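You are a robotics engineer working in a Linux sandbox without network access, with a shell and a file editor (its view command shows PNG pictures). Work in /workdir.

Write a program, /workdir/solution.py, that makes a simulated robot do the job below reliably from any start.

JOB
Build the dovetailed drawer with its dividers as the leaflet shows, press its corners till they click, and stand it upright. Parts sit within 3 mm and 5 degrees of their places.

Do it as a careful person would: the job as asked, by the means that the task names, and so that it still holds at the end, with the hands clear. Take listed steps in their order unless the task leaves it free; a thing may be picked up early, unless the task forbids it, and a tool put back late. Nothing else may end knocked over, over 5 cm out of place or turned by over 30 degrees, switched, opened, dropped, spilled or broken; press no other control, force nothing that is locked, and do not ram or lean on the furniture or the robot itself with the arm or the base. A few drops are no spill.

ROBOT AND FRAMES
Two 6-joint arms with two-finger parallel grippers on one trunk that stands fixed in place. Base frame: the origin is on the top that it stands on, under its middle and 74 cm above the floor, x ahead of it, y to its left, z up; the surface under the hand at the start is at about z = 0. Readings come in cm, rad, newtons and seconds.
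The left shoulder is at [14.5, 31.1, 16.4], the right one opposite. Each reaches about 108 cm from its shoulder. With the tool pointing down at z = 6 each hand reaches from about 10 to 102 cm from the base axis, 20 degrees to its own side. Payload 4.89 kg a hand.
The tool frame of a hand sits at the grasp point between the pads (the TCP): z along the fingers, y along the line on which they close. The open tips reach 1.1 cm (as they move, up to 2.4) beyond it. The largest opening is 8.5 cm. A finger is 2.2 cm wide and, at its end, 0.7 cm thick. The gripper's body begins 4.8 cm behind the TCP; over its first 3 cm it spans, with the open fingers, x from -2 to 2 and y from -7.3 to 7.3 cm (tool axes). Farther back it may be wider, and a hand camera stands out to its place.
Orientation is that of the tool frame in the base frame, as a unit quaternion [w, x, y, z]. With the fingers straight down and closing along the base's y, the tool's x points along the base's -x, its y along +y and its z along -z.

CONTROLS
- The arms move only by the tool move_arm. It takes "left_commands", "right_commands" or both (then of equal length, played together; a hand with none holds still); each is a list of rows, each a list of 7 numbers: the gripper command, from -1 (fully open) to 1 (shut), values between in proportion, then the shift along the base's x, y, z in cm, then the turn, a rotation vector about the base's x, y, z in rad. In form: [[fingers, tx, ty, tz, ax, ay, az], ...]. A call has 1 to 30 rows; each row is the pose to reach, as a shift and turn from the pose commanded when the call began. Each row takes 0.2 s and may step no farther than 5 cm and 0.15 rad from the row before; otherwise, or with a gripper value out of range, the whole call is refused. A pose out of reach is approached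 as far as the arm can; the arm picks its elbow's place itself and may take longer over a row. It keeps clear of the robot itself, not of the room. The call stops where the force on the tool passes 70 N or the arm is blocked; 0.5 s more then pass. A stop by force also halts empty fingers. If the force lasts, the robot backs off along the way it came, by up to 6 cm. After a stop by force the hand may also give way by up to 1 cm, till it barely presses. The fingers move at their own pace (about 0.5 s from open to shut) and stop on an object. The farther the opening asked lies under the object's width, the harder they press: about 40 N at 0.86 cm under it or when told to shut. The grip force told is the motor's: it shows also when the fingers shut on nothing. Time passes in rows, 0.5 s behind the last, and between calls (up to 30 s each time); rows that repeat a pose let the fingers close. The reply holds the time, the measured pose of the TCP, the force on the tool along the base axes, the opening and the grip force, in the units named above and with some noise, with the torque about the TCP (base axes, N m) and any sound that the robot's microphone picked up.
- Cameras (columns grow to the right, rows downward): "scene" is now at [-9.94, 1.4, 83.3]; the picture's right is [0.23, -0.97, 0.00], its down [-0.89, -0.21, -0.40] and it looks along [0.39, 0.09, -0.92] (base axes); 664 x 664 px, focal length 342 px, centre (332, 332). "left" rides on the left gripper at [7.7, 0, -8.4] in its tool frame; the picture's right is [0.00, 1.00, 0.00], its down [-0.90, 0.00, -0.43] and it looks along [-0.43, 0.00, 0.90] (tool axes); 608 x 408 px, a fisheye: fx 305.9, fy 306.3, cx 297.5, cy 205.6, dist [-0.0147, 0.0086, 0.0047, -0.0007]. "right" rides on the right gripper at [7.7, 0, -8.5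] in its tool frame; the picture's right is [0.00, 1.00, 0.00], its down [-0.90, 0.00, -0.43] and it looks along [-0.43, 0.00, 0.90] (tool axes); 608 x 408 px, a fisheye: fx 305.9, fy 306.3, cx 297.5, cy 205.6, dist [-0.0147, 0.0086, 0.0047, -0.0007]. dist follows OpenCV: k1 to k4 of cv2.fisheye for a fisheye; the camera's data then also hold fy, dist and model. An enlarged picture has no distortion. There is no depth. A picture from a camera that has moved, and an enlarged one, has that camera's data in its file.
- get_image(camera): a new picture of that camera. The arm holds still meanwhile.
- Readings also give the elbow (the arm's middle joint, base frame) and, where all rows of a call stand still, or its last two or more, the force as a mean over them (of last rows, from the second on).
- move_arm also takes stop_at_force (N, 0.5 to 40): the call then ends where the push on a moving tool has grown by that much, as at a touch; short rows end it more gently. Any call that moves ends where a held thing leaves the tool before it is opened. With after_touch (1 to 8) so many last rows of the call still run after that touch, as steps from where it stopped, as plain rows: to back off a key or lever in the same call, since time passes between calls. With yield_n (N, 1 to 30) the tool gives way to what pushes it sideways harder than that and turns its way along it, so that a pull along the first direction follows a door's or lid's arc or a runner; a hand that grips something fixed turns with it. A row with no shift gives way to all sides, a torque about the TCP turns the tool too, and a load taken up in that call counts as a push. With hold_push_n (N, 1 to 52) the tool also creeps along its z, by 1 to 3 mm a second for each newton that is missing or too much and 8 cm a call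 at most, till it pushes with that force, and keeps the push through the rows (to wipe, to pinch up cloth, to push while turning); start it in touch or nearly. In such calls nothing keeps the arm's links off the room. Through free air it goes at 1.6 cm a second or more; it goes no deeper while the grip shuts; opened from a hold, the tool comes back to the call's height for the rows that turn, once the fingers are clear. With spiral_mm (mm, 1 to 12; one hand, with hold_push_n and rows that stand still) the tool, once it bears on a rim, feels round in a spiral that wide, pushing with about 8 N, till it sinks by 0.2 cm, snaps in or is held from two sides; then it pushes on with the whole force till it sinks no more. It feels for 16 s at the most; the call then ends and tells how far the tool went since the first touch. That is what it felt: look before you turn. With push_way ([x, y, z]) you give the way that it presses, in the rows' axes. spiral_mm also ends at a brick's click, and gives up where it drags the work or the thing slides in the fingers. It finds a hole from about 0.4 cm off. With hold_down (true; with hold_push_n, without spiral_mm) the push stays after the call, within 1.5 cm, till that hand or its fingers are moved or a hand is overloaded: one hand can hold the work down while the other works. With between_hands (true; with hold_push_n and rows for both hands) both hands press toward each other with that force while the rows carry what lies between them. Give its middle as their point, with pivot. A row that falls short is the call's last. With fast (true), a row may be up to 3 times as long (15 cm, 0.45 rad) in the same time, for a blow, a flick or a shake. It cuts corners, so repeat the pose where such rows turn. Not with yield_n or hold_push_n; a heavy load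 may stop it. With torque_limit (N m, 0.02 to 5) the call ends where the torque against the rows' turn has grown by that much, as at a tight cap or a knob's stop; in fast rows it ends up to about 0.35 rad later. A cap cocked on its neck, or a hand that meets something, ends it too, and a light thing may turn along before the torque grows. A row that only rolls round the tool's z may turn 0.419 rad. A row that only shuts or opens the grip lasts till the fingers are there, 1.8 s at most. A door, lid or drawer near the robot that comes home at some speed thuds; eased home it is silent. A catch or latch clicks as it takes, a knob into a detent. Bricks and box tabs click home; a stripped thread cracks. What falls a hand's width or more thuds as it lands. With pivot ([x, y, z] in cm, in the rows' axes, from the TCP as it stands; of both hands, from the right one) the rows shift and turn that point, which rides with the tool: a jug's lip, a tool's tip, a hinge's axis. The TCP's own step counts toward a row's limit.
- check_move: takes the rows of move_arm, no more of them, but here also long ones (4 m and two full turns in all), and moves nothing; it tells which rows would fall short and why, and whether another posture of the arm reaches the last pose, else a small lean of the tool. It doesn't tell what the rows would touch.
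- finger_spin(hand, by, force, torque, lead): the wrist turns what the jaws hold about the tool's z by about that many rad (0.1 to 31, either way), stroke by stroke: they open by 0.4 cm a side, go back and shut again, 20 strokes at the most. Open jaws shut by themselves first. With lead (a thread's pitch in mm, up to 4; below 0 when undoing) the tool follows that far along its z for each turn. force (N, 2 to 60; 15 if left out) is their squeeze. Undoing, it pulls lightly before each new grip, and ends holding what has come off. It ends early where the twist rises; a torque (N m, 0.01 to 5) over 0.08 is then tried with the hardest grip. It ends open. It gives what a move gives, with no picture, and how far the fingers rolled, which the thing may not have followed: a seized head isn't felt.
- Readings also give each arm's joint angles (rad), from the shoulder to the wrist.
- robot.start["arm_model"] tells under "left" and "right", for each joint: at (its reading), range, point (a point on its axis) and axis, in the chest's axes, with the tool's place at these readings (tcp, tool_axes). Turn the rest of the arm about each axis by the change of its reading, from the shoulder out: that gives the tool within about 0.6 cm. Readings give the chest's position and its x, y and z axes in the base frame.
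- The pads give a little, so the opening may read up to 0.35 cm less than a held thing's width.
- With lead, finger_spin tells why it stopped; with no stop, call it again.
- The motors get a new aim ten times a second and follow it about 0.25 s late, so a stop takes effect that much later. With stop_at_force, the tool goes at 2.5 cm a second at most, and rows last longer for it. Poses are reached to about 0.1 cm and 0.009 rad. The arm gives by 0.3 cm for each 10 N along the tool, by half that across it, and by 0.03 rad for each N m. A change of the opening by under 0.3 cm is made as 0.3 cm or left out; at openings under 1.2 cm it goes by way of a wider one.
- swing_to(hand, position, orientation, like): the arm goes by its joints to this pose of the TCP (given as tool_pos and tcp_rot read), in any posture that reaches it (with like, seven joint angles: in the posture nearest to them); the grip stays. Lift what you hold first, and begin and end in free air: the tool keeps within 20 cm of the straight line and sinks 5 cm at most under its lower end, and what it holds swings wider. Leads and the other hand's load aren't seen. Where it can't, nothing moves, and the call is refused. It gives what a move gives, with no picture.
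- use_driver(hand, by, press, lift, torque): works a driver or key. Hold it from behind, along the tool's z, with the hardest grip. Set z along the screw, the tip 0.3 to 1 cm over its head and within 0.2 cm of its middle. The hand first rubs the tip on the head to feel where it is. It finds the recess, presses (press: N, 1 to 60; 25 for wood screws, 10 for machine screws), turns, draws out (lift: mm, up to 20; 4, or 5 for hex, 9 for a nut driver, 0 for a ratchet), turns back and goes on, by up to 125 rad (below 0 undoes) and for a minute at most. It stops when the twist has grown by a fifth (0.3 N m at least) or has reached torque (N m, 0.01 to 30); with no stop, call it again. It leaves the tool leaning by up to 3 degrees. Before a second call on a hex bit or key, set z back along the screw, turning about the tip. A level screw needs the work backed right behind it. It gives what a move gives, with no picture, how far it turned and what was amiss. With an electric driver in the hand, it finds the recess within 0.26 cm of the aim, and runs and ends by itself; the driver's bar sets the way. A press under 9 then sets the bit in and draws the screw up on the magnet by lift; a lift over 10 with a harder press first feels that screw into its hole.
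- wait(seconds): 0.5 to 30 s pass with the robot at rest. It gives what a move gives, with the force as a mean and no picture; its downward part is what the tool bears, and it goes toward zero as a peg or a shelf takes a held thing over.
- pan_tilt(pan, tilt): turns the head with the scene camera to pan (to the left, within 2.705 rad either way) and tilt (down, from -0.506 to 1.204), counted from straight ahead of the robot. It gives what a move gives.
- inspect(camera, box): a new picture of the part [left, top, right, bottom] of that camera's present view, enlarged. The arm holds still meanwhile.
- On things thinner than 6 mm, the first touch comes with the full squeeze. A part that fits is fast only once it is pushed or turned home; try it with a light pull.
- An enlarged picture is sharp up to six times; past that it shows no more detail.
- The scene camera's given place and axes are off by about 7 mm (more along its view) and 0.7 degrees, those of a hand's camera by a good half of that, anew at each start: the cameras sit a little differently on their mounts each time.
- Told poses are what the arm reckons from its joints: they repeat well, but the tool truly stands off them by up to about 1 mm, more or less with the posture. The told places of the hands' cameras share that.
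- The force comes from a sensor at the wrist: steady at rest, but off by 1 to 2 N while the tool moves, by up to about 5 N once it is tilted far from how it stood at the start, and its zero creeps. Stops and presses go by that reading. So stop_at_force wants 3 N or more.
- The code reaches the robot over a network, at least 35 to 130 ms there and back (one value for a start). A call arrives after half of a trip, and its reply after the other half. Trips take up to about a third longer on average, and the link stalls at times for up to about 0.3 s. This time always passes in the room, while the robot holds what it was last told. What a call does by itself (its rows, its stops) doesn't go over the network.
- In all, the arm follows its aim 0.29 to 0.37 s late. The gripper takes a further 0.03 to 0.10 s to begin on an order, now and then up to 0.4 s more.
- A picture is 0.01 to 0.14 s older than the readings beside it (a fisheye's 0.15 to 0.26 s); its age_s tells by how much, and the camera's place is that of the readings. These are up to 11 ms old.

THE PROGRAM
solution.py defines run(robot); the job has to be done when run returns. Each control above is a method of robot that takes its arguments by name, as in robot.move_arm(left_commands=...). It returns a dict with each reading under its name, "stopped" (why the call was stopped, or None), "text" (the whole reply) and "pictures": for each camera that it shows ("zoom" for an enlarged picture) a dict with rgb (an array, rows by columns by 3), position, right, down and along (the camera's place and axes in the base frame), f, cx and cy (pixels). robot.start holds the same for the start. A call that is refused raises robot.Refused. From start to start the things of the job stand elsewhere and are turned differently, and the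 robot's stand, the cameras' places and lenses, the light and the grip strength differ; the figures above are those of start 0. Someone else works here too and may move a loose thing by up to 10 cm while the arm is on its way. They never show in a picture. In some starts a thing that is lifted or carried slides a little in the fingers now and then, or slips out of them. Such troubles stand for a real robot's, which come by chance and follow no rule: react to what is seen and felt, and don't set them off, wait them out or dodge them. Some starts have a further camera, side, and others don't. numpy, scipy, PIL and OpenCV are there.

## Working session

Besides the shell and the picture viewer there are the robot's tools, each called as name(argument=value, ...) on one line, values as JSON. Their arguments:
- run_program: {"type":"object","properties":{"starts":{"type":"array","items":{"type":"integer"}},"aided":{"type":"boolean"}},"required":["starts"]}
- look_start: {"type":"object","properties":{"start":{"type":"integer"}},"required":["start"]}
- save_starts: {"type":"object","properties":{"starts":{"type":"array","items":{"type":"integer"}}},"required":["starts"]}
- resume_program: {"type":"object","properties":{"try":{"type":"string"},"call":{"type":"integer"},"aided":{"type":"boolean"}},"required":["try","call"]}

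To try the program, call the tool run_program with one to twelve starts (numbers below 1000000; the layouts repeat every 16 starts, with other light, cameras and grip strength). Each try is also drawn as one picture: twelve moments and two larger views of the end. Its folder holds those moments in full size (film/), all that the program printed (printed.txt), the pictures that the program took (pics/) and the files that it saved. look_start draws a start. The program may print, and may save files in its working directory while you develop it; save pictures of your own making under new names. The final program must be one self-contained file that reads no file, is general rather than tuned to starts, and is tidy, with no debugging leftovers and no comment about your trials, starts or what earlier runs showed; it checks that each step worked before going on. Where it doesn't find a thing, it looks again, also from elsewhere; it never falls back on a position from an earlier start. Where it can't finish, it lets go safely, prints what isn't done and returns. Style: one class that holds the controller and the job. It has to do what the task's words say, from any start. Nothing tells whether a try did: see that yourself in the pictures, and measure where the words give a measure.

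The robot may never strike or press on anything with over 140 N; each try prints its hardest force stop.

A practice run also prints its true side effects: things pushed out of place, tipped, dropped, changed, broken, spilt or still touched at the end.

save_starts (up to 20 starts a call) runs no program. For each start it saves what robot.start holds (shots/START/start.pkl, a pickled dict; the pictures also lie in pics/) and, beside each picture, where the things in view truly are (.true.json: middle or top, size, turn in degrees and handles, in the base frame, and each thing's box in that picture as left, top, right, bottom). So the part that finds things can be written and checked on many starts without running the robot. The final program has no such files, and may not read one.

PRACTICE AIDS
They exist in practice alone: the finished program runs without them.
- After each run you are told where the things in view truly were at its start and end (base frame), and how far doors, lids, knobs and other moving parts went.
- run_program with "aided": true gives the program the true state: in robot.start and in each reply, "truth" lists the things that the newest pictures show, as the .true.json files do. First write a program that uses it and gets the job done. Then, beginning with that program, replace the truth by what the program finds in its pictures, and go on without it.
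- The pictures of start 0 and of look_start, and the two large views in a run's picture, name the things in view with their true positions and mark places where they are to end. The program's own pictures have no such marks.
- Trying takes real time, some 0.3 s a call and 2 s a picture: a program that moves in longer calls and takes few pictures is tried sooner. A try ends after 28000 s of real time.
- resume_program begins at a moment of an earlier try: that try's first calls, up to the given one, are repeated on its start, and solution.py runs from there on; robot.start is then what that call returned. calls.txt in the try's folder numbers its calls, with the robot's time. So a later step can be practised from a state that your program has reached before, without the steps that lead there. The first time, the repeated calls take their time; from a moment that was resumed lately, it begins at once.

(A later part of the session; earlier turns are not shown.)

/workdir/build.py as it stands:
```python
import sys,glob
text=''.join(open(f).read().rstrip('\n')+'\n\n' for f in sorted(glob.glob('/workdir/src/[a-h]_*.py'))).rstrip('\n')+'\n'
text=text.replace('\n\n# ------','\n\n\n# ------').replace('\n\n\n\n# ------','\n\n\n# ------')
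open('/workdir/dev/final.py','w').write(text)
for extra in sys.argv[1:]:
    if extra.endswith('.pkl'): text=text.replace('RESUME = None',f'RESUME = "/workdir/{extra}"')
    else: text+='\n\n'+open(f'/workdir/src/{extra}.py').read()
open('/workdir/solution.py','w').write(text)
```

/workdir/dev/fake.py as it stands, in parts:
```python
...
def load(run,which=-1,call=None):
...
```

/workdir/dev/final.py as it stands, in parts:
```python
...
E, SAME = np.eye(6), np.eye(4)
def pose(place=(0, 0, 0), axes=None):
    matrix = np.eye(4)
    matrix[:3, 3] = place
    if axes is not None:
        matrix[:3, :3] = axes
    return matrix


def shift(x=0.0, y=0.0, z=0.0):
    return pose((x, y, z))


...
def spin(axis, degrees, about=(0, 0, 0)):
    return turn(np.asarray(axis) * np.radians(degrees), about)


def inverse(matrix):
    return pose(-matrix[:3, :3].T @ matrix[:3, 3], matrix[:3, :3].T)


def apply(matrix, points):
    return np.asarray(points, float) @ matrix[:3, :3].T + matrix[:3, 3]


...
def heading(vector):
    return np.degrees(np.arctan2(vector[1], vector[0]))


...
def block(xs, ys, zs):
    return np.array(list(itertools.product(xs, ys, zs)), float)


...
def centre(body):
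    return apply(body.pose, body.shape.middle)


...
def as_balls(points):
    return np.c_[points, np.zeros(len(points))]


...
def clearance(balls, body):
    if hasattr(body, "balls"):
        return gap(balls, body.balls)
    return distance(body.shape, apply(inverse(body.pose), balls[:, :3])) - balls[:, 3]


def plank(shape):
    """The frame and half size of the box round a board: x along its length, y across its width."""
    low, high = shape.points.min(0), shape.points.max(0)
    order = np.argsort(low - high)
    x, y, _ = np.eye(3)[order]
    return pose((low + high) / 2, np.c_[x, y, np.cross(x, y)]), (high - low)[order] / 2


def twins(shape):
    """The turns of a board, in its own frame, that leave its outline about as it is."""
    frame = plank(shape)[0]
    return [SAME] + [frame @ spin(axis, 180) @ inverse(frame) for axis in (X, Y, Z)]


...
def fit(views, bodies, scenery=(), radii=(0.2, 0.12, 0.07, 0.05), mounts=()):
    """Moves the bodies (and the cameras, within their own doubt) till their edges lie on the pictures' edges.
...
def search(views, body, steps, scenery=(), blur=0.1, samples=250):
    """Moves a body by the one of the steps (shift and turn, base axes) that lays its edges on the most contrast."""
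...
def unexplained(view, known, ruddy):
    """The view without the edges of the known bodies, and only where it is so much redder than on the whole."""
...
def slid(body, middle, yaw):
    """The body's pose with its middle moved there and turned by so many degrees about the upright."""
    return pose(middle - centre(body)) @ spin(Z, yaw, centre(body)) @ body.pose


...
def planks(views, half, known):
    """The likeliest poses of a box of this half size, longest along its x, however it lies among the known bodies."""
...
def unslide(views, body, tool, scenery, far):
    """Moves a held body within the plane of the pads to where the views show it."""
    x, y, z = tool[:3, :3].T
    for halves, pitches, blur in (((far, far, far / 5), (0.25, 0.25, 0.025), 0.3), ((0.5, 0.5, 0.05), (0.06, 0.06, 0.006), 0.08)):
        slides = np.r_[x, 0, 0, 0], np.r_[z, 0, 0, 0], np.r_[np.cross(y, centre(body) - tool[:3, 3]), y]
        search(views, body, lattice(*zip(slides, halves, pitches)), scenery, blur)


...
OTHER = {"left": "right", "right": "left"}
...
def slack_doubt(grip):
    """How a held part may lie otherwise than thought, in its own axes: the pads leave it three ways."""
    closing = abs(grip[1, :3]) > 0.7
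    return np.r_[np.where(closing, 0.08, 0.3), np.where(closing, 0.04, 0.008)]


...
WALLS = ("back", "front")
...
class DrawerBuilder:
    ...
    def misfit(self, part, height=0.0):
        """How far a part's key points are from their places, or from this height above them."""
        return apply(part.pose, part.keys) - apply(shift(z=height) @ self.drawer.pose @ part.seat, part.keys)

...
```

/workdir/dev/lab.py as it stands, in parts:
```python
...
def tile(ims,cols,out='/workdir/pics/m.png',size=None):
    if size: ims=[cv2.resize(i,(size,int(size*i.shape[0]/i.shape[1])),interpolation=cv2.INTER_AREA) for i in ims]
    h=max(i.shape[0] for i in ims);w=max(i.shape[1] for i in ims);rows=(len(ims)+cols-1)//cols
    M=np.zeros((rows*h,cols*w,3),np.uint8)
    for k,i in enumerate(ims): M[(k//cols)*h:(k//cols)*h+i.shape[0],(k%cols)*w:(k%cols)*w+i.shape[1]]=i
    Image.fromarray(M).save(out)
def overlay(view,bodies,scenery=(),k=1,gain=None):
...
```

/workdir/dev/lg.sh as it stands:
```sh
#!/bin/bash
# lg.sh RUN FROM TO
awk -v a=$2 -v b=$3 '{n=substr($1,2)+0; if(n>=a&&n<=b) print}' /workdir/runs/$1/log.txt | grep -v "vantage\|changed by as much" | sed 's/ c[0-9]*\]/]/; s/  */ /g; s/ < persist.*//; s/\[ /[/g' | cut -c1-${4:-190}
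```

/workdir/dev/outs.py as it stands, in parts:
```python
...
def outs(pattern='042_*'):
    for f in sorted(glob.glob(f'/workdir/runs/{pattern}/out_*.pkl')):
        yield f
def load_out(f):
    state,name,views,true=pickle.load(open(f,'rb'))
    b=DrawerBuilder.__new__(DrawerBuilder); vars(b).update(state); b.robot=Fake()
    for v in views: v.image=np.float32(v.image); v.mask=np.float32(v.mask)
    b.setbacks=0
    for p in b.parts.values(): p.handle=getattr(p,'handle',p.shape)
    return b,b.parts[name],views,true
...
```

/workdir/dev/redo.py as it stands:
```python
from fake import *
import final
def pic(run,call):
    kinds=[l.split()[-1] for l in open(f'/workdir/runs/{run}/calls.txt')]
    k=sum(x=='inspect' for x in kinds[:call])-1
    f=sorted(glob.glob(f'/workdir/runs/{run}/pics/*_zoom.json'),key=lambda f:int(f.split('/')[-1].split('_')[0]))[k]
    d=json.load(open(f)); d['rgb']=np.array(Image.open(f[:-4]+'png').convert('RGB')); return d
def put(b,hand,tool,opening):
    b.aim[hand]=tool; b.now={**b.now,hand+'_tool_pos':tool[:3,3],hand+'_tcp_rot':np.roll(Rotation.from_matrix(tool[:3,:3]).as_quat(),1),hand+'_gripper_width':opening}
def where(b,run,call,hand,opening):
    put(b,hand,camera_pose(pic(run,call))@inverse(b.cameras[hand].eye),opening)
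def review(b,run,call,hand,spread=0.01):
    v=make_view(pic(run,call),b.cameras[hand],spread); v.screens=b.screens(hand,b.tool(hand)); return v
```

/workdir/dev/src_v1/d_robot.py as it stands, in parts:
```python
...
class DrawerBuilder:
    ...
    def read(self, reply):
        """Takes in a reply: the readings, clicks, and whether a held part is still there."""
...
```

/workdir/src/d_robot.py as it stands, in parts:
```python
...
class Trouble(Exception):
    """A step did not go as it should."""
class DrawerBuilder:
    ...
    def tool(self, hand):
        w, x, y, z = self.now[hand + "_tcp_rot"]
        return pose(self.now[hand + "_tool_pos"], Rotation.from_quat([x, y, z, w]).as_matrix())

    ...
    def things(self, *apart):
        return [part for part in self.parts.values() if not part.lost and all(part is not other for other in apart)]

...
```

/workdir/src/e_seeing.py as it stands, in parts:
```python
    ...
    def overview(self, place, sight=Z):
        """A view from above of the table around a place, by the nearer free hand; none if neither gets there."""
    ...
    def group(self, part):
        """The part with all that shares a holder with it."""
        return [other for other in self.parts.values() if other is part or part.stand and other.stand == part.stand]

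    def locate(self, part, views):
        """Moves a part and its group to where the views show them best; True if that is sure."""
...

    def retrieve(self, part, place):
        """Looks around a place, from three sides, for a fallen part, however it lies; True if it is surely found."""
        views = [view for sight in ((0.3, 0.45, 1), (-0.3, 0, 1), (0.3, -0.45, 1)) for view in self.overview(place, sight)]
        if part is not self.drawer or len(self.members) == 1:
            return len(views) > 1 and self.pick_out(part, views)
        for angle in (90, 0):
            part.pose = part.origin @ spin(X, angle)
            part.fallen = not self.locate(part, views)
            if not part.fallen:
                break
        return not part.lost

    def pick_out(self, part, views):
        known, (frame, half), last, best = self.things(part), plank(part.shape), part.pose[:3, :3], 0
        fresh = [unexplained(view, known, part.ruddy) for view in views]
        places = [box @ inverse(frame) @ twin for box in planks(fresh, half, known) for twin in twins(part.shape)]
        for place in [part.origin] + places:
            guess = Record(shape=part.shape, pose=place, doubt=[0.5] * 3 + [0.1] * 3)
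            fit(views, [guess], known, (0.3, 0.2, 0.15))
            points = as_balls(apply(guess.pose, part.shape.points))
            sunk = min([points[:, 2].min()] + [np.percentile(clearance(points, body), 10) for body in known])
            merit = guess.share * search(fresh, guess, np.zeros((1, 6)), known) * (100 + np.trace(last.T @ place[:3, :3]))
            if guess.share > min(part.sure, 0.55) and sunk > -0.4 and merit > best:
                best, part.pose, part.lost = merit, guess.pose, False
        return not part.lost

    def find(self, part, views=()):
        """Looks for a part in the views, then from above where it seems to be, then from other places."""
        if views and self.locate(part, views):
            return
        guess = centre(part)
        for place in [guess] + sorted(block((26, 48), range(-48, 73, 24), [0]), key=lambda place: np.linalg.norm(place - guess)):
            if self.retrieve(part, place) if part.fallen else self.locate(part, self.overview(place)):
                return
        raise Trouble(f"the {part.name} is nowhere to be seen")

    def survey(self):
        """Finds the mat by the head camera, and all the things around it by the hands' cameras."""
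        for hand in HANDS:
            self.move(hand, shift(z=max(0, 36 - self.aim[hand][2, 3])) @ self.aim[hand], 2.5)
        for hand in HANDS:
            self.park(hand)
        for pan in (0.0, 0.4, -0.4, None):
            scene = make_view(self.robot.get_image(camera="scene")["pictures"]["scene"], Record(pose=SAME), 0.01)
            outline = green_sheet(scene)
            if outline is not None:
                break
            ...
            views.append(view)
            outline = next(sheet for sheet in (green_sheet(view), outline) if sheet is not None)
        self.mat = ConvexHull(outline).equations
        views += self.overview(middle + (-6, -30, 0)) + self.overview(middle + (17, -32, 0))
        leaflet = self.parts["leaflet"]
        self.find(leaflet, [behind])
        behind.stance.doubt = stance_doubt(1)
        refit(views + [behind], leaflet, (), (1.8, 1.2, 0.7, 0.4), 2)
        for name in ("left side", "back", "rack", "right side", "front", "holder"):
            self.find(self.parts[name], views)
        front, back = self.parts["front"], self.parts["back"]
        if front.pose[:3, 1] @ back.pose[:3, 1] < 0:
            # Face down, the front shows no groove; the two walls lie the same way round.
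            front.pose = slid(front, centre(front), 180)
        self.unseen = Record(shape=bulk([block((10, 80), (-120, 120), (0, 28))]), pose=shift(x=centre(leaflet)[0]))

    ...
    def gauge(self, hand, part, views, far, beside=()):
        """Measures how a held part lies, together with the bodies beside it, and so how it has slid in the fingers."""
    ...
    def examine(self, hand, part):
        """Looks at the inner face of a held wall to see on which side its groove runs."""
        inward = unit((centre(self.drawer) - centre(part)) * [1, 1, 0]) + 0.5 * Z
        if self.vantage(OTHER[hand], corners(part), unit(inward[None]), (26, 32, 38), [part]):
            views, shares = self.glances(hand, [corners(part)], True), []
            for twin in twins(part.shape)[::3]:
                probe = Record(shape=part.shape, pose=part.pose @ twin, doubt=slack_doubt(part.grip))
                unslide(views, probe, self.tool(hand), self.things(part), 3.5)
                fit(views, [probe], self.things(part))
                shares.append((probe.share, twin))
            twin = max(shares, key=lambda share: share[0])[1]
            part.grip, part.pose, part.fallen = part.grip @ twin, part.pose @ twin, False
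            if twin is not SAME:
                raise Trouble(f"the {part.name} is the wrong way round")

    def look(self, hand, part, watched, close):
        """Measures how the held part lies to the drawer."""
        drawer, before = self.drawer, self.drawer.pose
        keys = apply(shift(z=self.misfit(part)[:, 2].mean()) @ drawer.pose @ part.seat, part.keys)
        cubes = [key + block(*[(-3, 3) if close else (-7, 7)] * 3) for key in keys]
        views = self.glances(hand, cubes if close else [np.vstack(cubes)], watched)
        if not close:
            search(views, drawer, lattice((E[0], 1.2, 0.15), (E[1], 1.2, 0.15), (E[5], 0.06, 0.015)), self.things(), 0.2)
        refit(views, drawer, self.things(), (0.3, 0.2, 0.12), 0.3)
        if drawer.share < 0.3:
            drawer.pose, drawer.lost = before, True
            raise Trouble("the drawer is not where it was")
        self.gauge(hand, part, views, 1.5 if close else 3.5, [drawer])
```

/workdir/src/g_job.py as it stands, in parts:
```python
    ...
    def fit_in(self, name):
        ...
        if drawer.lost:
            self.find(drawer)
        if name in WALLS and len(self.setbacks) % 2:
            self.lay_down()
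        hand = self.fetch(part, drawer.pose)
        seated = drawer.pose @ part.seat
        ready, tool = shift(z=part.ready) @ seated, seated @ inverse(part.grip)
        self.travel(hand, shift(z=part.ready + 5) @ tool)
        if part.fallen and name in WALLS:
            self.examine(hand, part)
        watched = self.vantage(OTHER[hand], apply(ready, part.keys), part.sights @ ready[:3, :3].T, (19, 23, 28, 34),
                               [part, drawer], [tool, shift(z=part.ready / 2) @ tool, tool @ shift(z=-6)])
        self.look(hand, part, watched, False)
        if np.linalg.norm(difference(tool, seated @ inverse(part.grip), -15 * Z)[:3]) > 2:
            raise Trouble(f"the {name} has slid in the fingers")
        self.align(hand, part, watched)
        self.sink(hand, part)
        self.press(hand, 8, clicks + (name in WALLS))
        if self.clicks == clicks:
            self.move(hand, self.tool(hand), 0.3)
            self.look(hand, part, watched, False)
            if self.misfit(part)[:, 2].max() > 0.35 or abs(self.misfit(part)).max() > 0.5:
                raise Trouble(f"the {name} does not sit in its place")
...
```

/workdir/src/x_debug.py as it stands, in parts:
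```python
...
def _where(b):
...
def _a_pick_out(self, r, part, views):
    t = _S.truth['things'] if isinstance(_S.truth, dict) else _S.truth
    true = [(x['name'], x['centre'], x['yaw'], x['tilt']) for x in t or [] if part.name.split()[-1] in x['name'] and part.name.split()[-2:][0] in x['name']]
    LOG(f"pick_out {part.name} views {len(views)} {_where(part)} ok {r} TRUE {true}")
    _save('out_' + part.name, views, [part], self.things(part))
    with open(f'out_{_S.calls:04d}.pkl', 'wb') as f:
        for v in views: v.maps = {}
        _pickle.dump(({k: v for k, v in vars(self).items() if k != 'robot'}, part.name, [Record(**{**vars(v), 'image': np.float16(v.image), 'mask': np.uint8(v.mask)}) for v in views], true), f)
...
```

View /workdir/pics/m.png

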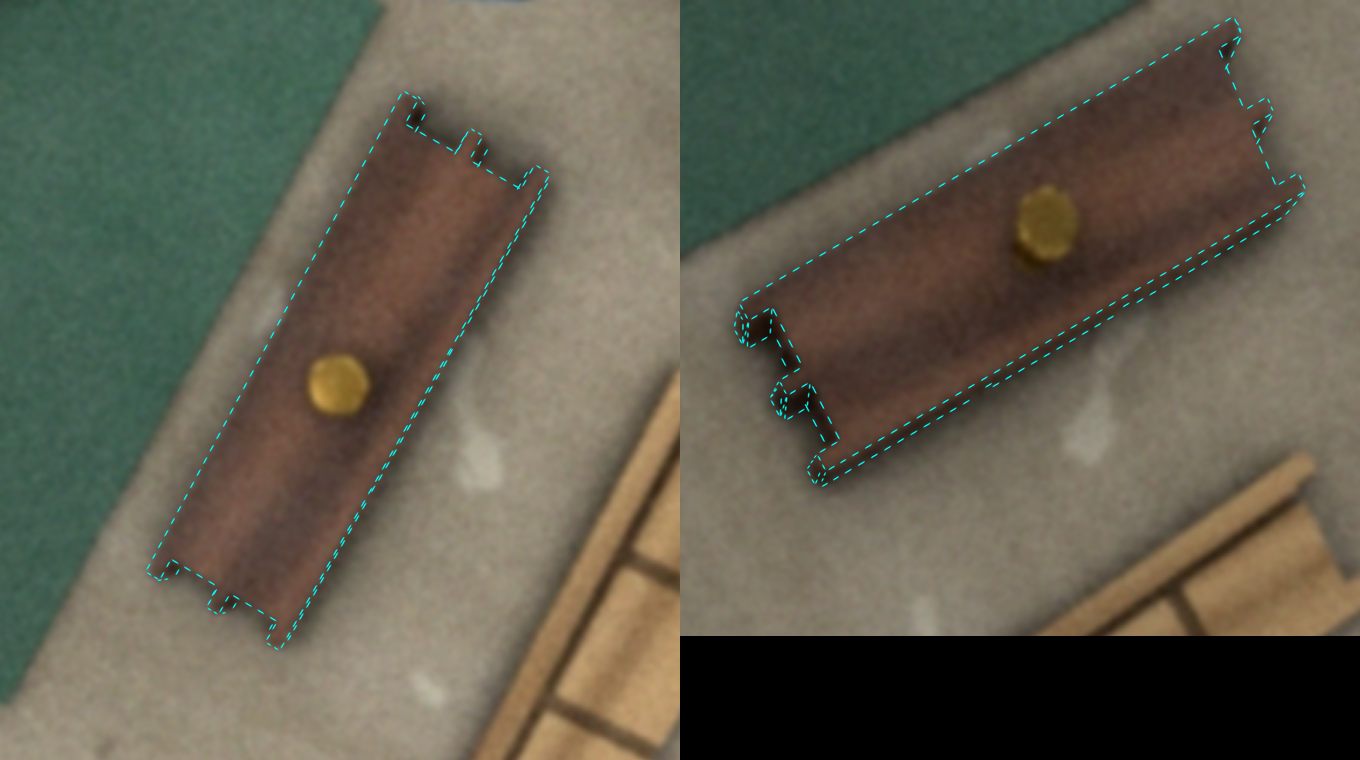

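```bash
cd /workdir/dev; grep -H -B1 -A1 "examined" ../runs/04*/log.txt | grep "examined\|wrong" | sed 's/.*runs.//; s/.log.txt//' | cut -c1-90; grep -H "spot.* front" ../runs/043_start66/log.txt | cut -c30-170; cat d1.txt | cut -c1-330
```

```text
043_start64:[132 t372 c62] examined back
043_start64:[189 t522 c75] examined front
043_start68:[94 t264 c52] examined back
043_start68:[146 t392 c65] examined front
043_start72:[125 t368 c57] examined back
043_start76:[113 t320 c52] examined back
043_start76:[164 t441 c66] examined front
139 t348 c70] spot left front [29.05 30.69  0.7 ] x-20.4 y90.8 up[-1. -0.  0.] share 0.54 seen 106
141 t351 c70] spot left front [29.09 30.73  0.69] x-22.0 y90.8 up[-1. -0.  0.] share 0.64 seen 94
2 2 True 17s [(1, 'left side->[36. 21.]'), (2, 'drawer->[42. 23.]'), (6, 'first long divider->[ 19. -20.]')] ['handover front', 'handover front', 'handover second short divider']
5 5 True 21s [(0, 'left side->[31. -4.]'), (5, 'drawer->[24.  6.]'), (7, 'drawer->[34. -8.]')] ['there is no room to tip the drawer over']
```

```bash
cd /workdir/dev; cat > t15.py <<'E'
from redo import *
import re
ims=[]
for run,call,name in (('043_start64',132,'back'),('043_start64',189,'front'),('043_start68',146,'front'),('043_start76',164,'front')):
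    st=max(int(f[-8:-4]) for f in glob.glob(f'/workdir/runs/{run}/state_*') if int(f[-8:-4])<call)
    hand=[re.search(r'by (\w+)',l)[1] for l in open(f'/workdir/runs/{run}/log.txt') if 'fetched' in l and int(l[1:].split()[0])<call][-1]
    b=load(run,call=st); p=b.parts[name]
    where(b,run,call-1,hand,5.6); where(b,run,call,OTHER[hand],8.5)
    vs=[review(b,run,call-1,hand,0.02),review(b,run,call,OTHER[hand],0.12)]
    p.pose=shift(z=6.4)@b.drawer.pose; p.grip=inverse(b.tool(hand))@p.pose; out=[]
    for twin in twins(p.shape)[::3]:
        probe = Record(shape=p.shape, pose=p.pose @ twin, doubt=slack_doubt(p.grip))
        unslide(vs, probe, b.tool(hand), b.things(p), 3.5)
        fit(vs, [probe], b.things(p)); out.append((round(probe.share,2),probe.seen))
        if twin is SAME or len(out)==1: ims.append(overlay(vs[1],[probe]))
    print(run,name,out,[round(float(v.grain),1) for v in vs])
tile(ims,4,size=350)
E
python3 t15.py
```

```text
043_start64 back [(0.49, 280), (0.36, 324)] [2.5, 1.5]
043_start64 front [(0.71, 377), (0.51, 374)] [2.3, 2.0]
043_start68 front [(0.73, 468), (0.53, 462)] [1.8, 1.6]
043_start76 front [(0.83, 440), (0.6, 405)] [1.2, 1.6]
```

View /workdir/pics/m.png

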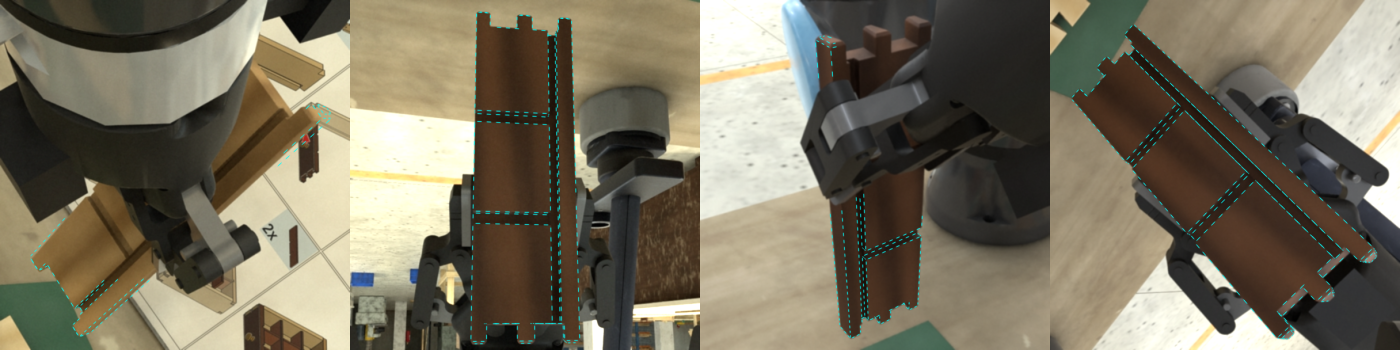

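```bash
cd /workdir; cat > dev/ed.py <<'E'
def sub(f,a,b,n=1):
    f='/workdir/src/'+f
    s=open(f).read(); assert s.count(a)>=1,(f,a); open(f,'w').write(s.replace(a,b) if n==0 else s.replace(a,b,n))
def swap(f,start,end,new):
    f='/workdir/src/'+f
    s=open(f).read(); i=s.index(start); j=s.index(end,i+1) if end else len(s); open(f,'w').write(s[:i]+new+s[j:])
E
cd dev; python3 - <<'E'
from ed import *
swap('e_seeing.py','    def find(','    def survey','''    def find(self, part, views=()):
        """Looks for a part in the views, then from above where it seems to be, then from other places.
        A faint find counts once the next look agrees with it."""
        way, places = part.pose[:3, 1], block((26, 48), range(-48, 73, 24), [0])
        if views:
            self.locate(part, views)
        for place in [centre(part)] + sorted(places, key=lambda place: np.linalg.norm(place - centre(part))):
            before = centre(part)
            if part.lost and part.fallen:
                self.retrieve(part, place)
            elif part.lost and not self.locate(part, self.overview(place)) and part.merit > 0.65 * part.sure:
                for body in self.group(part):
                    body.lost = np.linalg.norm(centre(part) - before) > 1
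        if part.name == "front" and not part.fallen and part.pose[:3, 1] @ way < 0:
            # Face down, the front looks alike both ways round.
            part.pose = slid(part, centre(part), 180)
        if part.lost:
            raise Trouble(f"the {part.name} is nowhere to be seen")

''')
sub('e_seeing.py','''        for name in ("left side", "back", "rack", "right side", "front", "holder"):
            self.find(self.parts[name], views)
        front, back = self.parts["front"], self.parts["back"]
        if front.pose[:3, 1] @ back.pose[:3, 1] < 0:
            # Face down, the front shows no groove; the two walls lie the same way round.
            front.pose = slid(front, centre(front), 180)
''','''        for name in ("left side", "back", "rack", "right side", "front", "holder"):
            part = self.parts[name]
            if name == "front":
                part.pose = slid(part, centre(part), heading(self.parts["back"].pose[:3, 1]) - heading(part.pose[:3, 1]))
            self.find(part, views)
''')
sub('e_seeing.py',"shares.append((probe.share, twin))","shares.append((probe.share + 0.04 * (twin is SAME), twin))")
sub('g_job.py','if part.fallen and name in WALLS:','if name == "front" or name == "back" and part.fallen:')
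sub('e_seeing.py','''        self.gauge(hand, part, views, 1.5 if close else 3.5, [drawer])
''','''        self.gauge(hand, part, views, 1.5 if close else 3.5, [drawer])
        return views

    def seated(self, hand, part, watched):
        """Whether the pictures show the held part in its seat, or there about as clearly as anywhere."""
        views = self.look(hand, part, watched, False)
        probe = Record(shape=part.shape, pose=self.drawer.pose @ part.seat, doubt=[0.06] * 3 + [0.004] * 3)
        fit(views, [probe], self.things(part), (0.1, 0.07, 0.05))
        return abs(self.misfit(part)).max() < 0.35 or probe.share > part.share - 0.06
''')
sub('g_job.py','''            self.look(hand, part, watched, False)
            if self.misfit(part)[:, 2].max() > 0.35 or abs(self.misfit(part)).max() > 0.5:
''','''            if not self.seated(hand, part, watched):
''')
E
cd ..; python3 build.py; dev/lg.sh 043_start66 295 323 200 | grep -v gauge | head; python3 dev/mont.py 3 460 $(ls runs/043_start66/d*_out_first_long* | head -6)
```

```text
[295 t700] TROUBLE the first long divider slipped out of the fingers < feel < play < fingers < travel < fit_in < attempt
[304 t726] pick_out first long divider views 3 [34.03 10.09 13.22] x10.4 y100.4 up[-0. 0. 1.] ok False TRUE [('long divider', [33.2, 9.2, 4.1], 22.0, 88), ('long divider', [21.6, -18.1, 2.9], -27.0, 0
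[310 t744] pick_out first long divider views 3 [34.03 10.09 13.22] x10.4 y100.4 up[-0. 0. 1.] ok False TRUE [('long divider', [33.2, 9.2, 4.1], 22.0, 88), ('long divider', [21.6, -18.1, 2.9], -27.0, 0
[317 t768] pick_out first long divider views 3 [34.03 10.09 13.22] x10.4 y100.4 up[-0. 0. 1.] ok False TRUE [('long divider', [33.2, 9.2, 4.1], 22.0, 88), ('long divider', [21.6, -18.1, 2.9], -27.0, 0
[323 t786] pick_out first long divider views 3 [34.03 10.09 13.22] x10.4 y100.4 up[-0. 0. 1.] ok False TRUE [('long divider', [33.2, 9.2, 4.1], 22.0, 88), ('long divider', [21.6, -18.1, 2.9], -27.0, 0
[323 t786] TROUBLE enough looks < retrieve < find < pick_up < fetch < fit_in < attempt
[323 t786] TROUBLE enough looks < retrieve < find < pick_up < fetch < fit_in < attempt
[323 t786] TROUBLE enough looks < retrieve < find < pick_up < fetch < fit_in < attempt
[323 t786] TROUBLE enough looks < retrieve < find < pick_up < fetch < fit_in < attempt
[323 t786] TROUBLE enough looks < retrieve < find < pick_up < fetch < fit_in < attempt
```

View /workdir/pics/m.png

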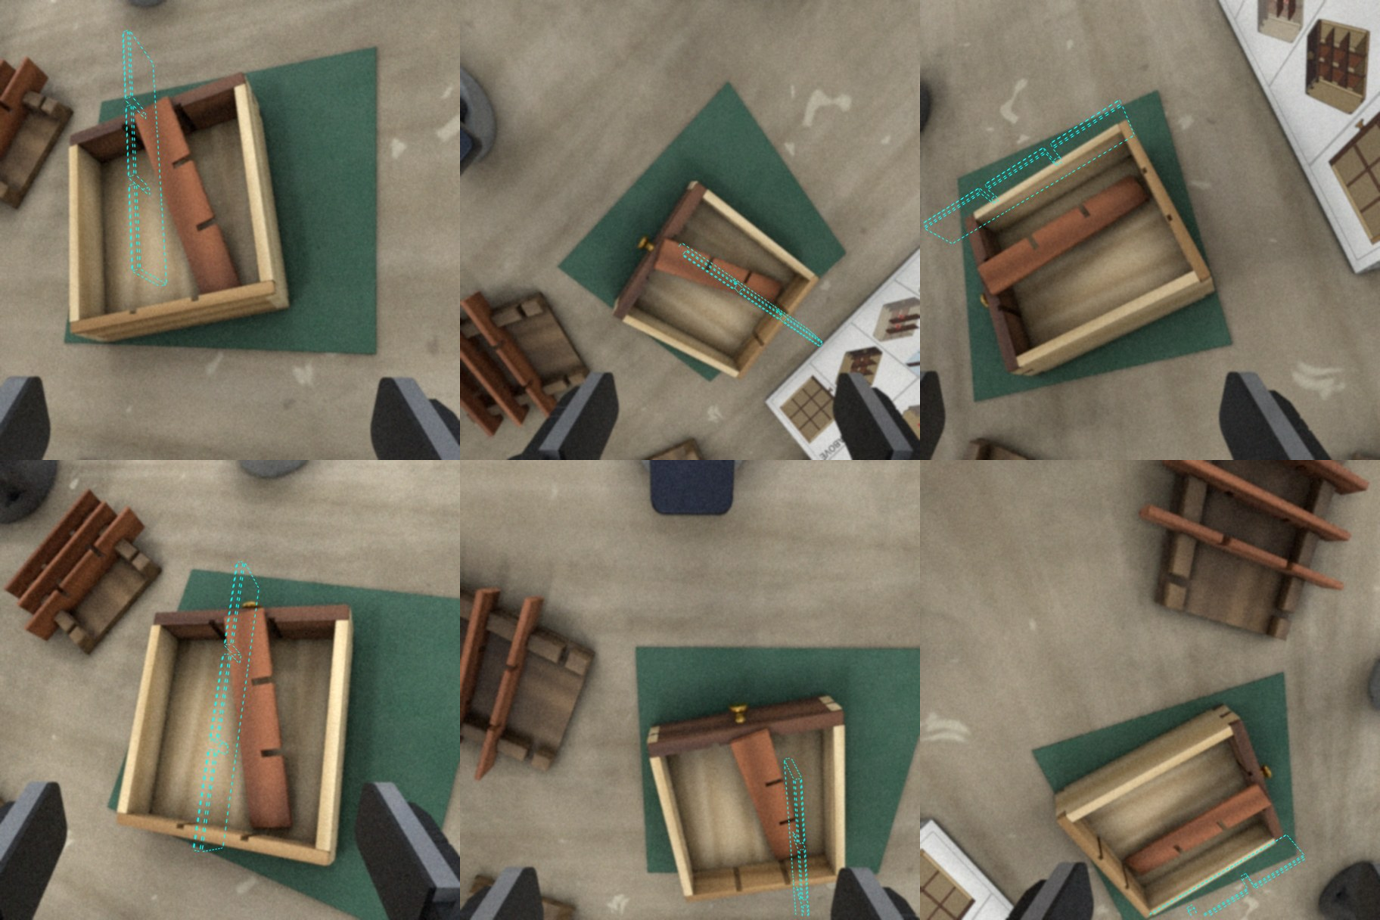

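```bash
cd /workdir/dev; cat outs.py t4.py; cat > t16.py <<'E'
from outs import *
ims=[]
for f in sys.argv[1:]:
    self,part,views,true=load_out(f)
    known, (frame, half) = self.things(part), plank(part.shape)
    fresh = [unexplained(view, known, part.ruddy) for view in views]
    best=(0,None)
    for box in planks(fresh, half, known):
        row=[]
        for twin in twins(part.shape):
            guess = Record(shape=part.shape, pose=box @ inverse(frame) @ twin, doubt=[0.5] * 3 + [0.1] * 3)
            fit(views, [guess], known, (0.3, 0.2, 0.15))
            points = as_balls(apply(guess.pose, part.shape.points))
            sunk = min([points[:, 2].min()] + [np.percentile(clearance(points, body), 10) for body in known])
            row.append(f'{guess.share:.2f}/{sunk:.1f}')
            if guess.share>best[0]: best=(guess.share,guess)
        print(box[:3,3],box[:3,0],row)
    ims+=[overlay(v,[best[1]],known) for v in views]; print([round(float(v.grain),1) for v in views])
tile(ims,3,size=460)
E
python3 t16.py /workdir/runs/043_start66/out_0304.pkl /workdir/runs/043_start66/out_0310.pkl
```

```text
from fake import *
import final
sys.modules['solution']=final
def outs(pattern='042_*'):
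    for f in sorted(glob.glob(f'/workdir/runs/{pattern}/out_*.pkl')):
        yield f
def load_out(f):
    state,name,views,true=pickle.load(open(f,'rb'))
    b=DrawerBuilder.__new__(DrawerBuilder); vars(b).update(state); b.robot=Fake()
    for v in views: v.image=np.float32(v.image); v.mask=np.float32(v.mask)
    b.setbacks=0
    for p in b.parts.values(): p.handle=getattr(p,'handle',p.shape)
    return b,b.parts[name],views,true
if __name__=='__main__':
    for f in outs():
        b,p,views,true=load_out(f)
        print(f[-21:-4].replace('/out_',' '),p.name[-18:],views[0].image.shape[:2],[(t[1],t[2],t[3]) for t in true][:4] if 0 else '', [tuple(v.pose[:3,3].round().astype(int).tolist()) for v in views], [(*t[1],t[3]) for t in true])
from outs import *
res={}
for f in outs():
    b,p,views,true=load_out(f)
    p.ruddy=0.17 if 'divider' in p.name else -1; p.lost=True
    t=time.time(); ok=b.pick_out(p,views)
    err=min(np.linalg.norm(centre(p)-x[1]) for x in true)
    if ok: res[f]=p.pose
    print(f[-15:-4].replace('/out_',' '),int(ok),f'{err:.1f} {time.time()-t:.0f}s',end=' | ',flush=True)
pickle.dump(res,open('found.pkl','wb'))
[33.19  9.12  4.22] [ 0.9   0.36 -0.23] ['0.46/0.4', '0.34/0.4', '0.45/0.4', '0.34/0.4']
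[33.16  9.15  4.19] [-0.9  -0.36  0.23] ['0.34/0.4', '0.45/0.4', '0.34/0.4', '0.45/0.4']
[33.18  9.2   4.27] [-0.9  -0.36  0.24] ['0.34/0.4', '0.45/0.4', '0.34/0.4', '0.45/0.4']
[33.21  9.17  4.14] [ 0.9   0.36 -0.24] ['0.45/0.4', '0.34/0.4', '0.46/0.4', '0.34/0.4']
[33.27  9.2   4.02] [-0.9  -0.36  0.25] ['0.34/0.4', '0.45/0.4', '0.34/0.4', '0.45/0.4']
[2.5, 2.9, 2.8]
[33.2   9.13  4.06] [ 0.91  0.36 -0.22] ['0.50/0.2', '0.35/0.2', '0.50/0.2', '0.35/0.2']
[33.07  9.08  4.08] [ 0.91  0.36 -0.22] ['0.50/0.2', '0.36/0.2', '0.50/0.2', '0.36/0.2']
[33.15  9.13  4.06] [-0.91 -0.36  0.21] ['0.36/0.2', '0.50/0.2', '0.36/0.2', '0.50/0.2']
[33.23  9.21  4.02] [-0.9  -0.36  0.25] ['0.35/0.2', '0.50/0.2', '0.35/0.2', '0.50/0.2']
[33.25  9.14  4.01] [-0.9  -0.36  0.22] ['0.35/0.2', '0.50/0.2', '0.35/0.2', '0.50/0.2']
[2.7, 2.7, 2.8]
```

View /workdir/pics/m.png

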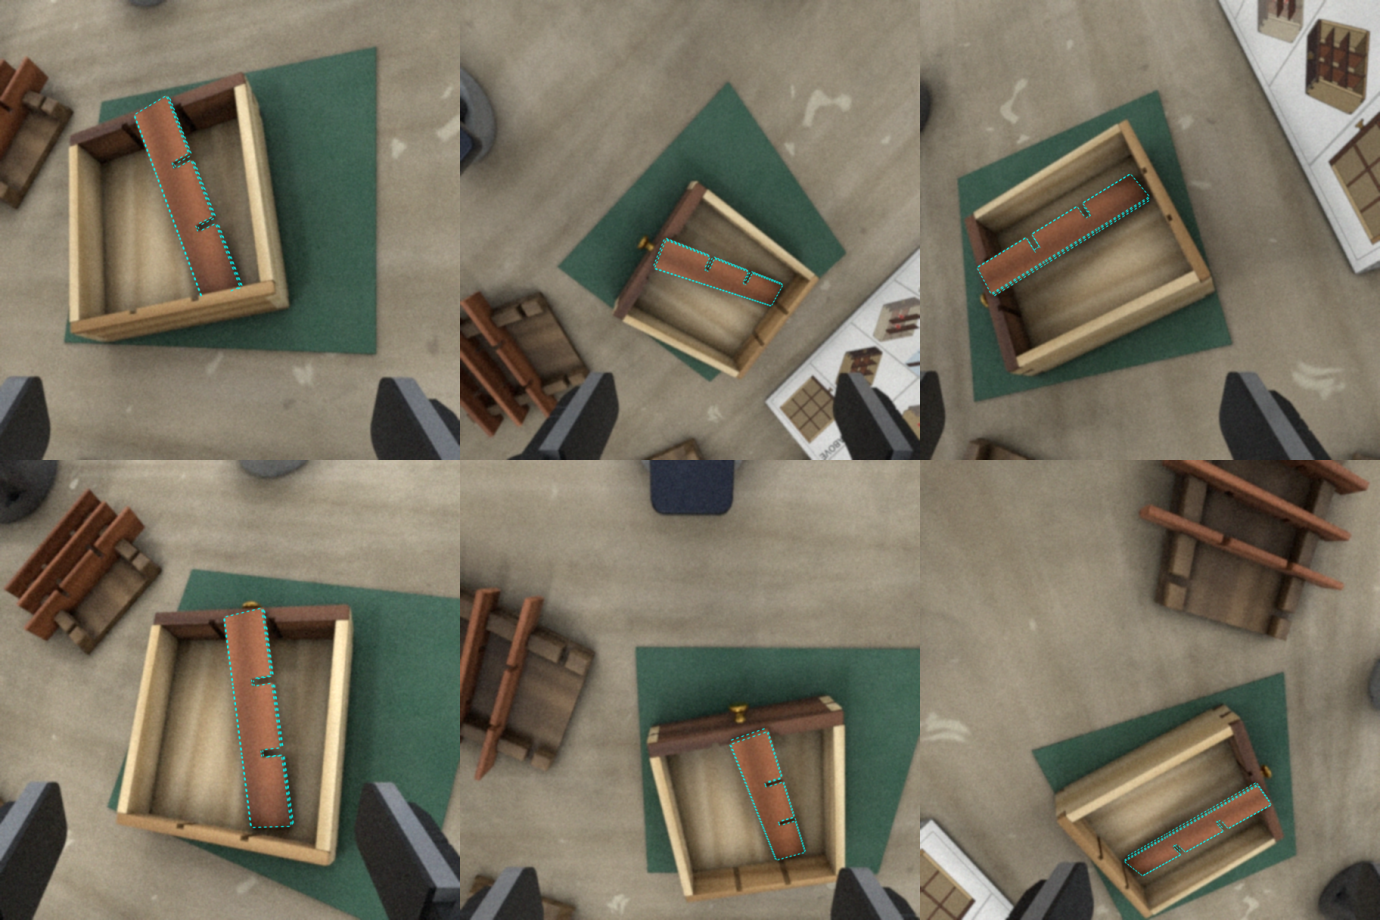

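```bash
cd /workdir/dev; cat > t17.py <<'E'
from outs import *
res=[]
for f in outs('04[23]_*'):
    self,part,views,true=load_out(f)
    if not true: continue
    part.ruddy=0.17 if 'divider' in part.name else -1
    known, (frame, half) = self.things(part), plank(part.shape)
    fresh = [unexplained(view, known, part.ruddy) for view in views]; rows=[]
    for place in [part.origin]+[box @ inverse(frame) @ twin for box in planks(fresh, half, known)[:3] for twin in twins(part.shape)]:
        guess = Record(shape=part.shape, pose=place, doubt=[0.5] * 3 + [0.1] * 3)
        fit(views, [guess], known, (0.3, 0.2, 0.15))
        points = as_balls(apply(guess.pose, part.shape.points))
        sunk = min([points[:, 2].min()] + [np.percentile(clearance(points, body), 10) for body in known])
        if sunk>-0.4: rows.append((guess.share,search(fresh, guess, np.zeros((1, 6)), known),min(np.linalg.norm(centre(guess)-x[1]) for x in true),guess.seen))
    res.append((f,part.name,rows,np.mean([v.grain for v in views])))
    pickle.dump(res,open('shares.pkl','wb'))
E
OMP_NUM_THREADS=1 timeout 570 python3 t17.py; python3 - <<'E'
import pickle
res=pickle.load(open('/workdir/dev/shares.pkl','rb')); print(len(res))
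for kind in ('divider','side','back','front','bottom'):
    good=[];bad=[]
    for f,n,rows,g in res:
        if kind in n and rows:
            r=max(rows,key=lambda r:r[0]*r[1]); (good if r[2]<1.3 else bad).append(f'{r[0]:.2f}/{r[1]/1000:.1f}')
    print(kind,'GOOD',*sorted(good)[:12],'\n   BAD',*sorted(bad)[-12:])
E
```

```text
103
divider GOOD 0.41/1.4 0.46/1.7 0.50/1.7 0.50/1.7 0.56/1.7 0.58/1.3 0.59/1.5 0.60/2.1 0.61/1.4 0.63/1.9 0.63/1.9 0.64/1.7 
   BAD 0.46/1.5 0.50/1.4 0.57/1.6
side GOOD 0.71/2.6 0.75/1.7 0.77/2.1 0.80/3.5 0.85/3.8 0.85/4.0 0.86/3.9 0.88/2.0 0.88/2.2 0.88/3.9 0.88/4.1 0.95/1.3 
   BAD
back GOOD 0.71/3.1 0.72/3.5 0.75/3.3 0.75/3.6 0.76/3.4 0.78/3.8 0.82/3.3 0.83/1.8 0.84/3.5 0.85/3.2 
   BAD 0.39/1.1
front GOOD 0.60/2.1 0.73/2.0 0.73/2.5 0.74/2.0 0.74/2.2 0.77/3.4 0.83/2.5 0.85/2.8 
   BAD
bottom GOOD 0.79/1.4 0.85/1.9 0.94/2.2 
   BAD 0.55/1.2 0.55/1.3
```

```bash
cd /workdir/dev; python3 - <<'E'
import pickle
res=pickle.load(open('/workdir/dev/shares.pkl','rb'))
for f,n,rows,g in res:
    if rows:
        r=max(rows,key=lambda r:r[0]*r[1])
        if r[2]>=1.3 or r[0]<0.45: print(f[-24:],n,[round(float(x),2) for x in r])
    else: print(f[-24:],n,'none')
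E
cat d1.txt | cut -c1-400; cd ..; grep -n "TROUBLE\|pick_out\|dragged\|clasp\|spot" runs/043_start78/log.txt | grep -A30 -m1 "second short divider slipped" | sed 's/ TRUE.*//; s/ < persist.*//; s/  */ /g' | cut -c1-170
```

```text
042_start34/out_0408.pkl second short divider [0.5, 1425.01, 17.41, 597.0]
042_start34/out_0418.pkl second short divider [0.46, 1455.16, 17.51, 600.0]
042_start40/out_0096.pkl back [0.39, 1077.98, 20.9, 785.0]
043_start66/out_0323.pkl first long divider [0.41, 1430.1, 0.06, 513.0]
043_start67/out_0422.pkl first short divider [0.57, 1644.36, 14.4, 558.0]
043_start75/out_0204.pkl bottom [0.55, 1328.06, 18.71, 299.0]
043_start75/out_0220.pkl bottom [0.55, 1191.68, 22.15, 310.0]
2 2 True 17s [(1, 'left side->[36. 21.]'), (2, 'drawer->[42. 23.]'), (6, 'first long divider->[ 19. -20.]')] ['handover front', 'handover front', 'handover second short divider']
5 5 True 21s [(0, 'left side->[31. -4.]'), (5, 'drawer->[24.  6.]'), (7, 'drawer->[34. -8.]')] ['there is no room to tip the drawer over']
6 6 True 27s [(3, 'right side->[39. 57.]'), (4, 'drawer->[31.  3.]'), (5, 'drawer->[34.  6.]')] ['there is no room to tip the drawer over']
16 0 True 17s [(4, 'drawer->[30. 23.]'), (5, 'drawer->[36. 17.]'), (8, 'first short divider->[ 24. -26.]')] ['there is no room to tip the drawer over']
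24 8 True 20s [(2, 'drawer->[22. -3.]'), (3, 'drawer->[29.  1.]'), (7, 'drawer->[ 39. -13.]')] ['there is no free way for the left arm']
26 10 True 20s [(4, 'drawer->[30. 18.]'), (5, 'drawer->[27. 15.]'), (6, 'first long divider->[29.  1.]')] ['there is no free way for the left arm']
241:[594 t1521 c149] TROUBLE the second short divider slipped out of the fingers < feel < play < fingers < travel < fit_in < attempt
245:[602 t1540 c155] pick_out second short divider views 3 [44.21 17.77 5.87] x110.3 y-40.9 up[ 0.04 1. -0.02] ok True
246:[605 t1548 c155] spot left second short divider [44.25 17.71 5.85] x110.4 y-43.7 up[ 0.04 1. -0.02] share 0.69 seen 176
247:[607 t1551 c155] spot left second short divider [44.24 17.82 5.82] x110.4 y-53.0 up[ 0.04 1. -0.01] share 0.73 seen 166
248:[609 t1556 c155] clasp left second short divider hold w3.8 o7 lean 45 at [47.04 10.46 7.71] along [-0.27 0.68 -0.68] opening 3.79 force [-1.68 -3.38 1.76]
251:[622 t1585 c157] clasp right second short divider hold w0.6 o5 lean 15 at [ 37.24 -20.35 14.45] along [-0.08 0.38 -0.92] opening 0.60 force [-0.36 0.46 0.18]
261:[648 t1652 c165] TROUBLE the second short divider does not go in < sink < fit_in < attempt
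```

```bash
cd /workdir/dev; python3 - <<'E'
from ed import *
sub('e_seeing.py','''            before = centre(part)
            if part.lost and part.fallen:
                self.retrieve(part, place)
            elif part.lost and not self.locate(part, self.overview(place)) and part.merit > 0.65 * part.sure:
                for body in self.group(part):
                    body.lost = np.linalg.norm(centre(part) - before) > 1
''','''            if not part.lost:
                break
            before, part.merit = centre(part), 0
            self.retrieve(part, place) if part.fallen else self.locate(part, self.overview(place))
            if part.merit > 0.65 * part.sure and np.linalg.norm(centre(part) - before) < 1:
                for body in self.group(part):
                    body.lost = False
''')
sub('e_seeing.py','''            if guess.share > min(part.sure, 0.55) and sunk > -0.4 and merit > best:
                best, part.pose, part.lost = merit, guess.pose, False
        return not part.lost
''','''            if guess.share > 0.35 and sunk > -0.4 and merit > best:
                best, part.pose, part.merit, part.lost = merit, guess.pose, guess.share, guess.share < min(part.sure, 0.55)
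''')
swap('e_seeing.py','    def retrieve(','    def pick_out','''    def retrieve(self, part, place):
        """Looks around a place, from three sides, for a fallen part, however it lies."""
        views = [view for sight in ((0.3, 0.45, 1), (-0.3, 0, 1), (0.3, -0.45, 1)) for view in self.overview(place, sight)]
        if part is self.drawer and len(self.members) > 1:
            for angle in (90, 0):
                if part.lost:
                    part.pose = part.origin @ spin(X, angle)
                    part.fallen = not self.locate(part, views)
        elif len(views) > 1:
            self.pick_out(part, views)

''')
sub('e_seeing.py','''    def pick_out(self, part, views):
''','''    def pick_out(self, part, views):
        """Moves a part to the pose, resting on the table or on the known things, that the views show best."""
''')
sub('x_debug.py','''{_where(part)} ok {r} TRUE''','''{_where(part)} merit {part.merit:.2f} ok {not part.lost} TRUE''')
E
cd ..; python3 build.py; grep -n "TROUBLE\|pick_out\|dragged" runs/043_start78/log.txt | sed 's/ TRUE.*//; s/ < persist.*//; s/  */ /g' | cut -c1-150 | head -30
```

```text
21:[46 t139 c34] TROUBLE the left side is not where it was < spot < pick_up < fetch < lay_down < attempt
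52:[106 t282 c43] TROUBLE the front has slid in the fingers < fit_in < attempt
76:[167 t439 c54] TROUBLE the bottom does not sit in its place < fit_in < attempt
119:[297 t750 c72] TROUBLE the first long divider slipped out of the fingers < feel < play < fingers < travel < fit_in < attempt
123:[305 t766 c78] pick_out first long divider views 3 [40.38 14.41 1.9 ] x-113.0 y-37.9 up[ 0.02 -1. 0.06] ok True
126:[313 t786 c79] TROUBLE the fingers did not get hold of the first long divider < clasp < pick_up < fetch < fit_in < attempt
131:[322 t810 c80] TROUBLE the fingers did not get round the first long divider < clasp < pick_up < fetch < fit_in < attempt
156:[387 t962 c91] TROUBLE the second long divider slipped out of the fingers < feel < play < fingers < travel < fit_in < attempt
160:[395 t980 c97] pick_out second long divider views 3 [29.95 1.97 0.92] x-71.8 y13.6 up[-0.02 0.97 0.25] ok True
164:[406 t1013 c98] dragged second long divider {'left': array([34., 60., 35.]), 'right': array([32.35, -3.87, 3.06])}
165:[406 t1013 c98] TROUBLE there is no room to take the second long divider < pick_up < fetch < fit_in < attempt
169:[415 t1041 c105] pick_out second long divider views 3 [31.02 1.11 0.47] x-73.8 y-141.3 up[-0.01 1. -0.03] ok True
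173:[425 t1077 c106] dragged second long divider {'left': array([34., 60., 35.]), 'right': array([ 36.19, -10. , 2.98])}
174:[425 t1077 c106] TROUBLE there is no room to take the second long divider < pick_up < fetch < fit_in < attempt
178:[433 t1100 c113] pick_out second long divider views 3 [34.85 -5.23 0.26] x-74.1 y10.4 up[-0. 1. 0.02] ok True
201:[493 t1241 c123] TROUBLE the first short divider slipped out of the fingers < feel < play < fingers < travel < fit_in < attempt
205:[501 t1259 c130] pick_out first short divider views 3 [28.77 -3.08 2.66] x26.1 y-1.4 up[-0.25 0.96 -0.13] ok True
223:[557 t1400 c142] TROUBLE the second short divider is not where it was < spot < pick_up < fetch < fit_in < attempt
227:[566 t1433 c144] TROUBLE the second short divider is not where it was < spot < pick_up < fetch < fit_in < attempt
232:[577 t1470 c147] TROUBLE the second short divider is not where it was < spot < pick_up < fetch < fit_in < attempt
241:[594 t1521 c149] TROUBLE the second short divider slipped out of the fingers < feel < play < fingers < travel < fit_in < attempt
245:[602 t1540 c155] pick_out second short divider views 3 [44.21 17.77 5.87] x110.3 y-40.9 up[ 0.04 1. -0.02] ok True
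261:[648 t1652 c165] TROUBLE the second short divider does not go in < sink < fit_in < attempt
```

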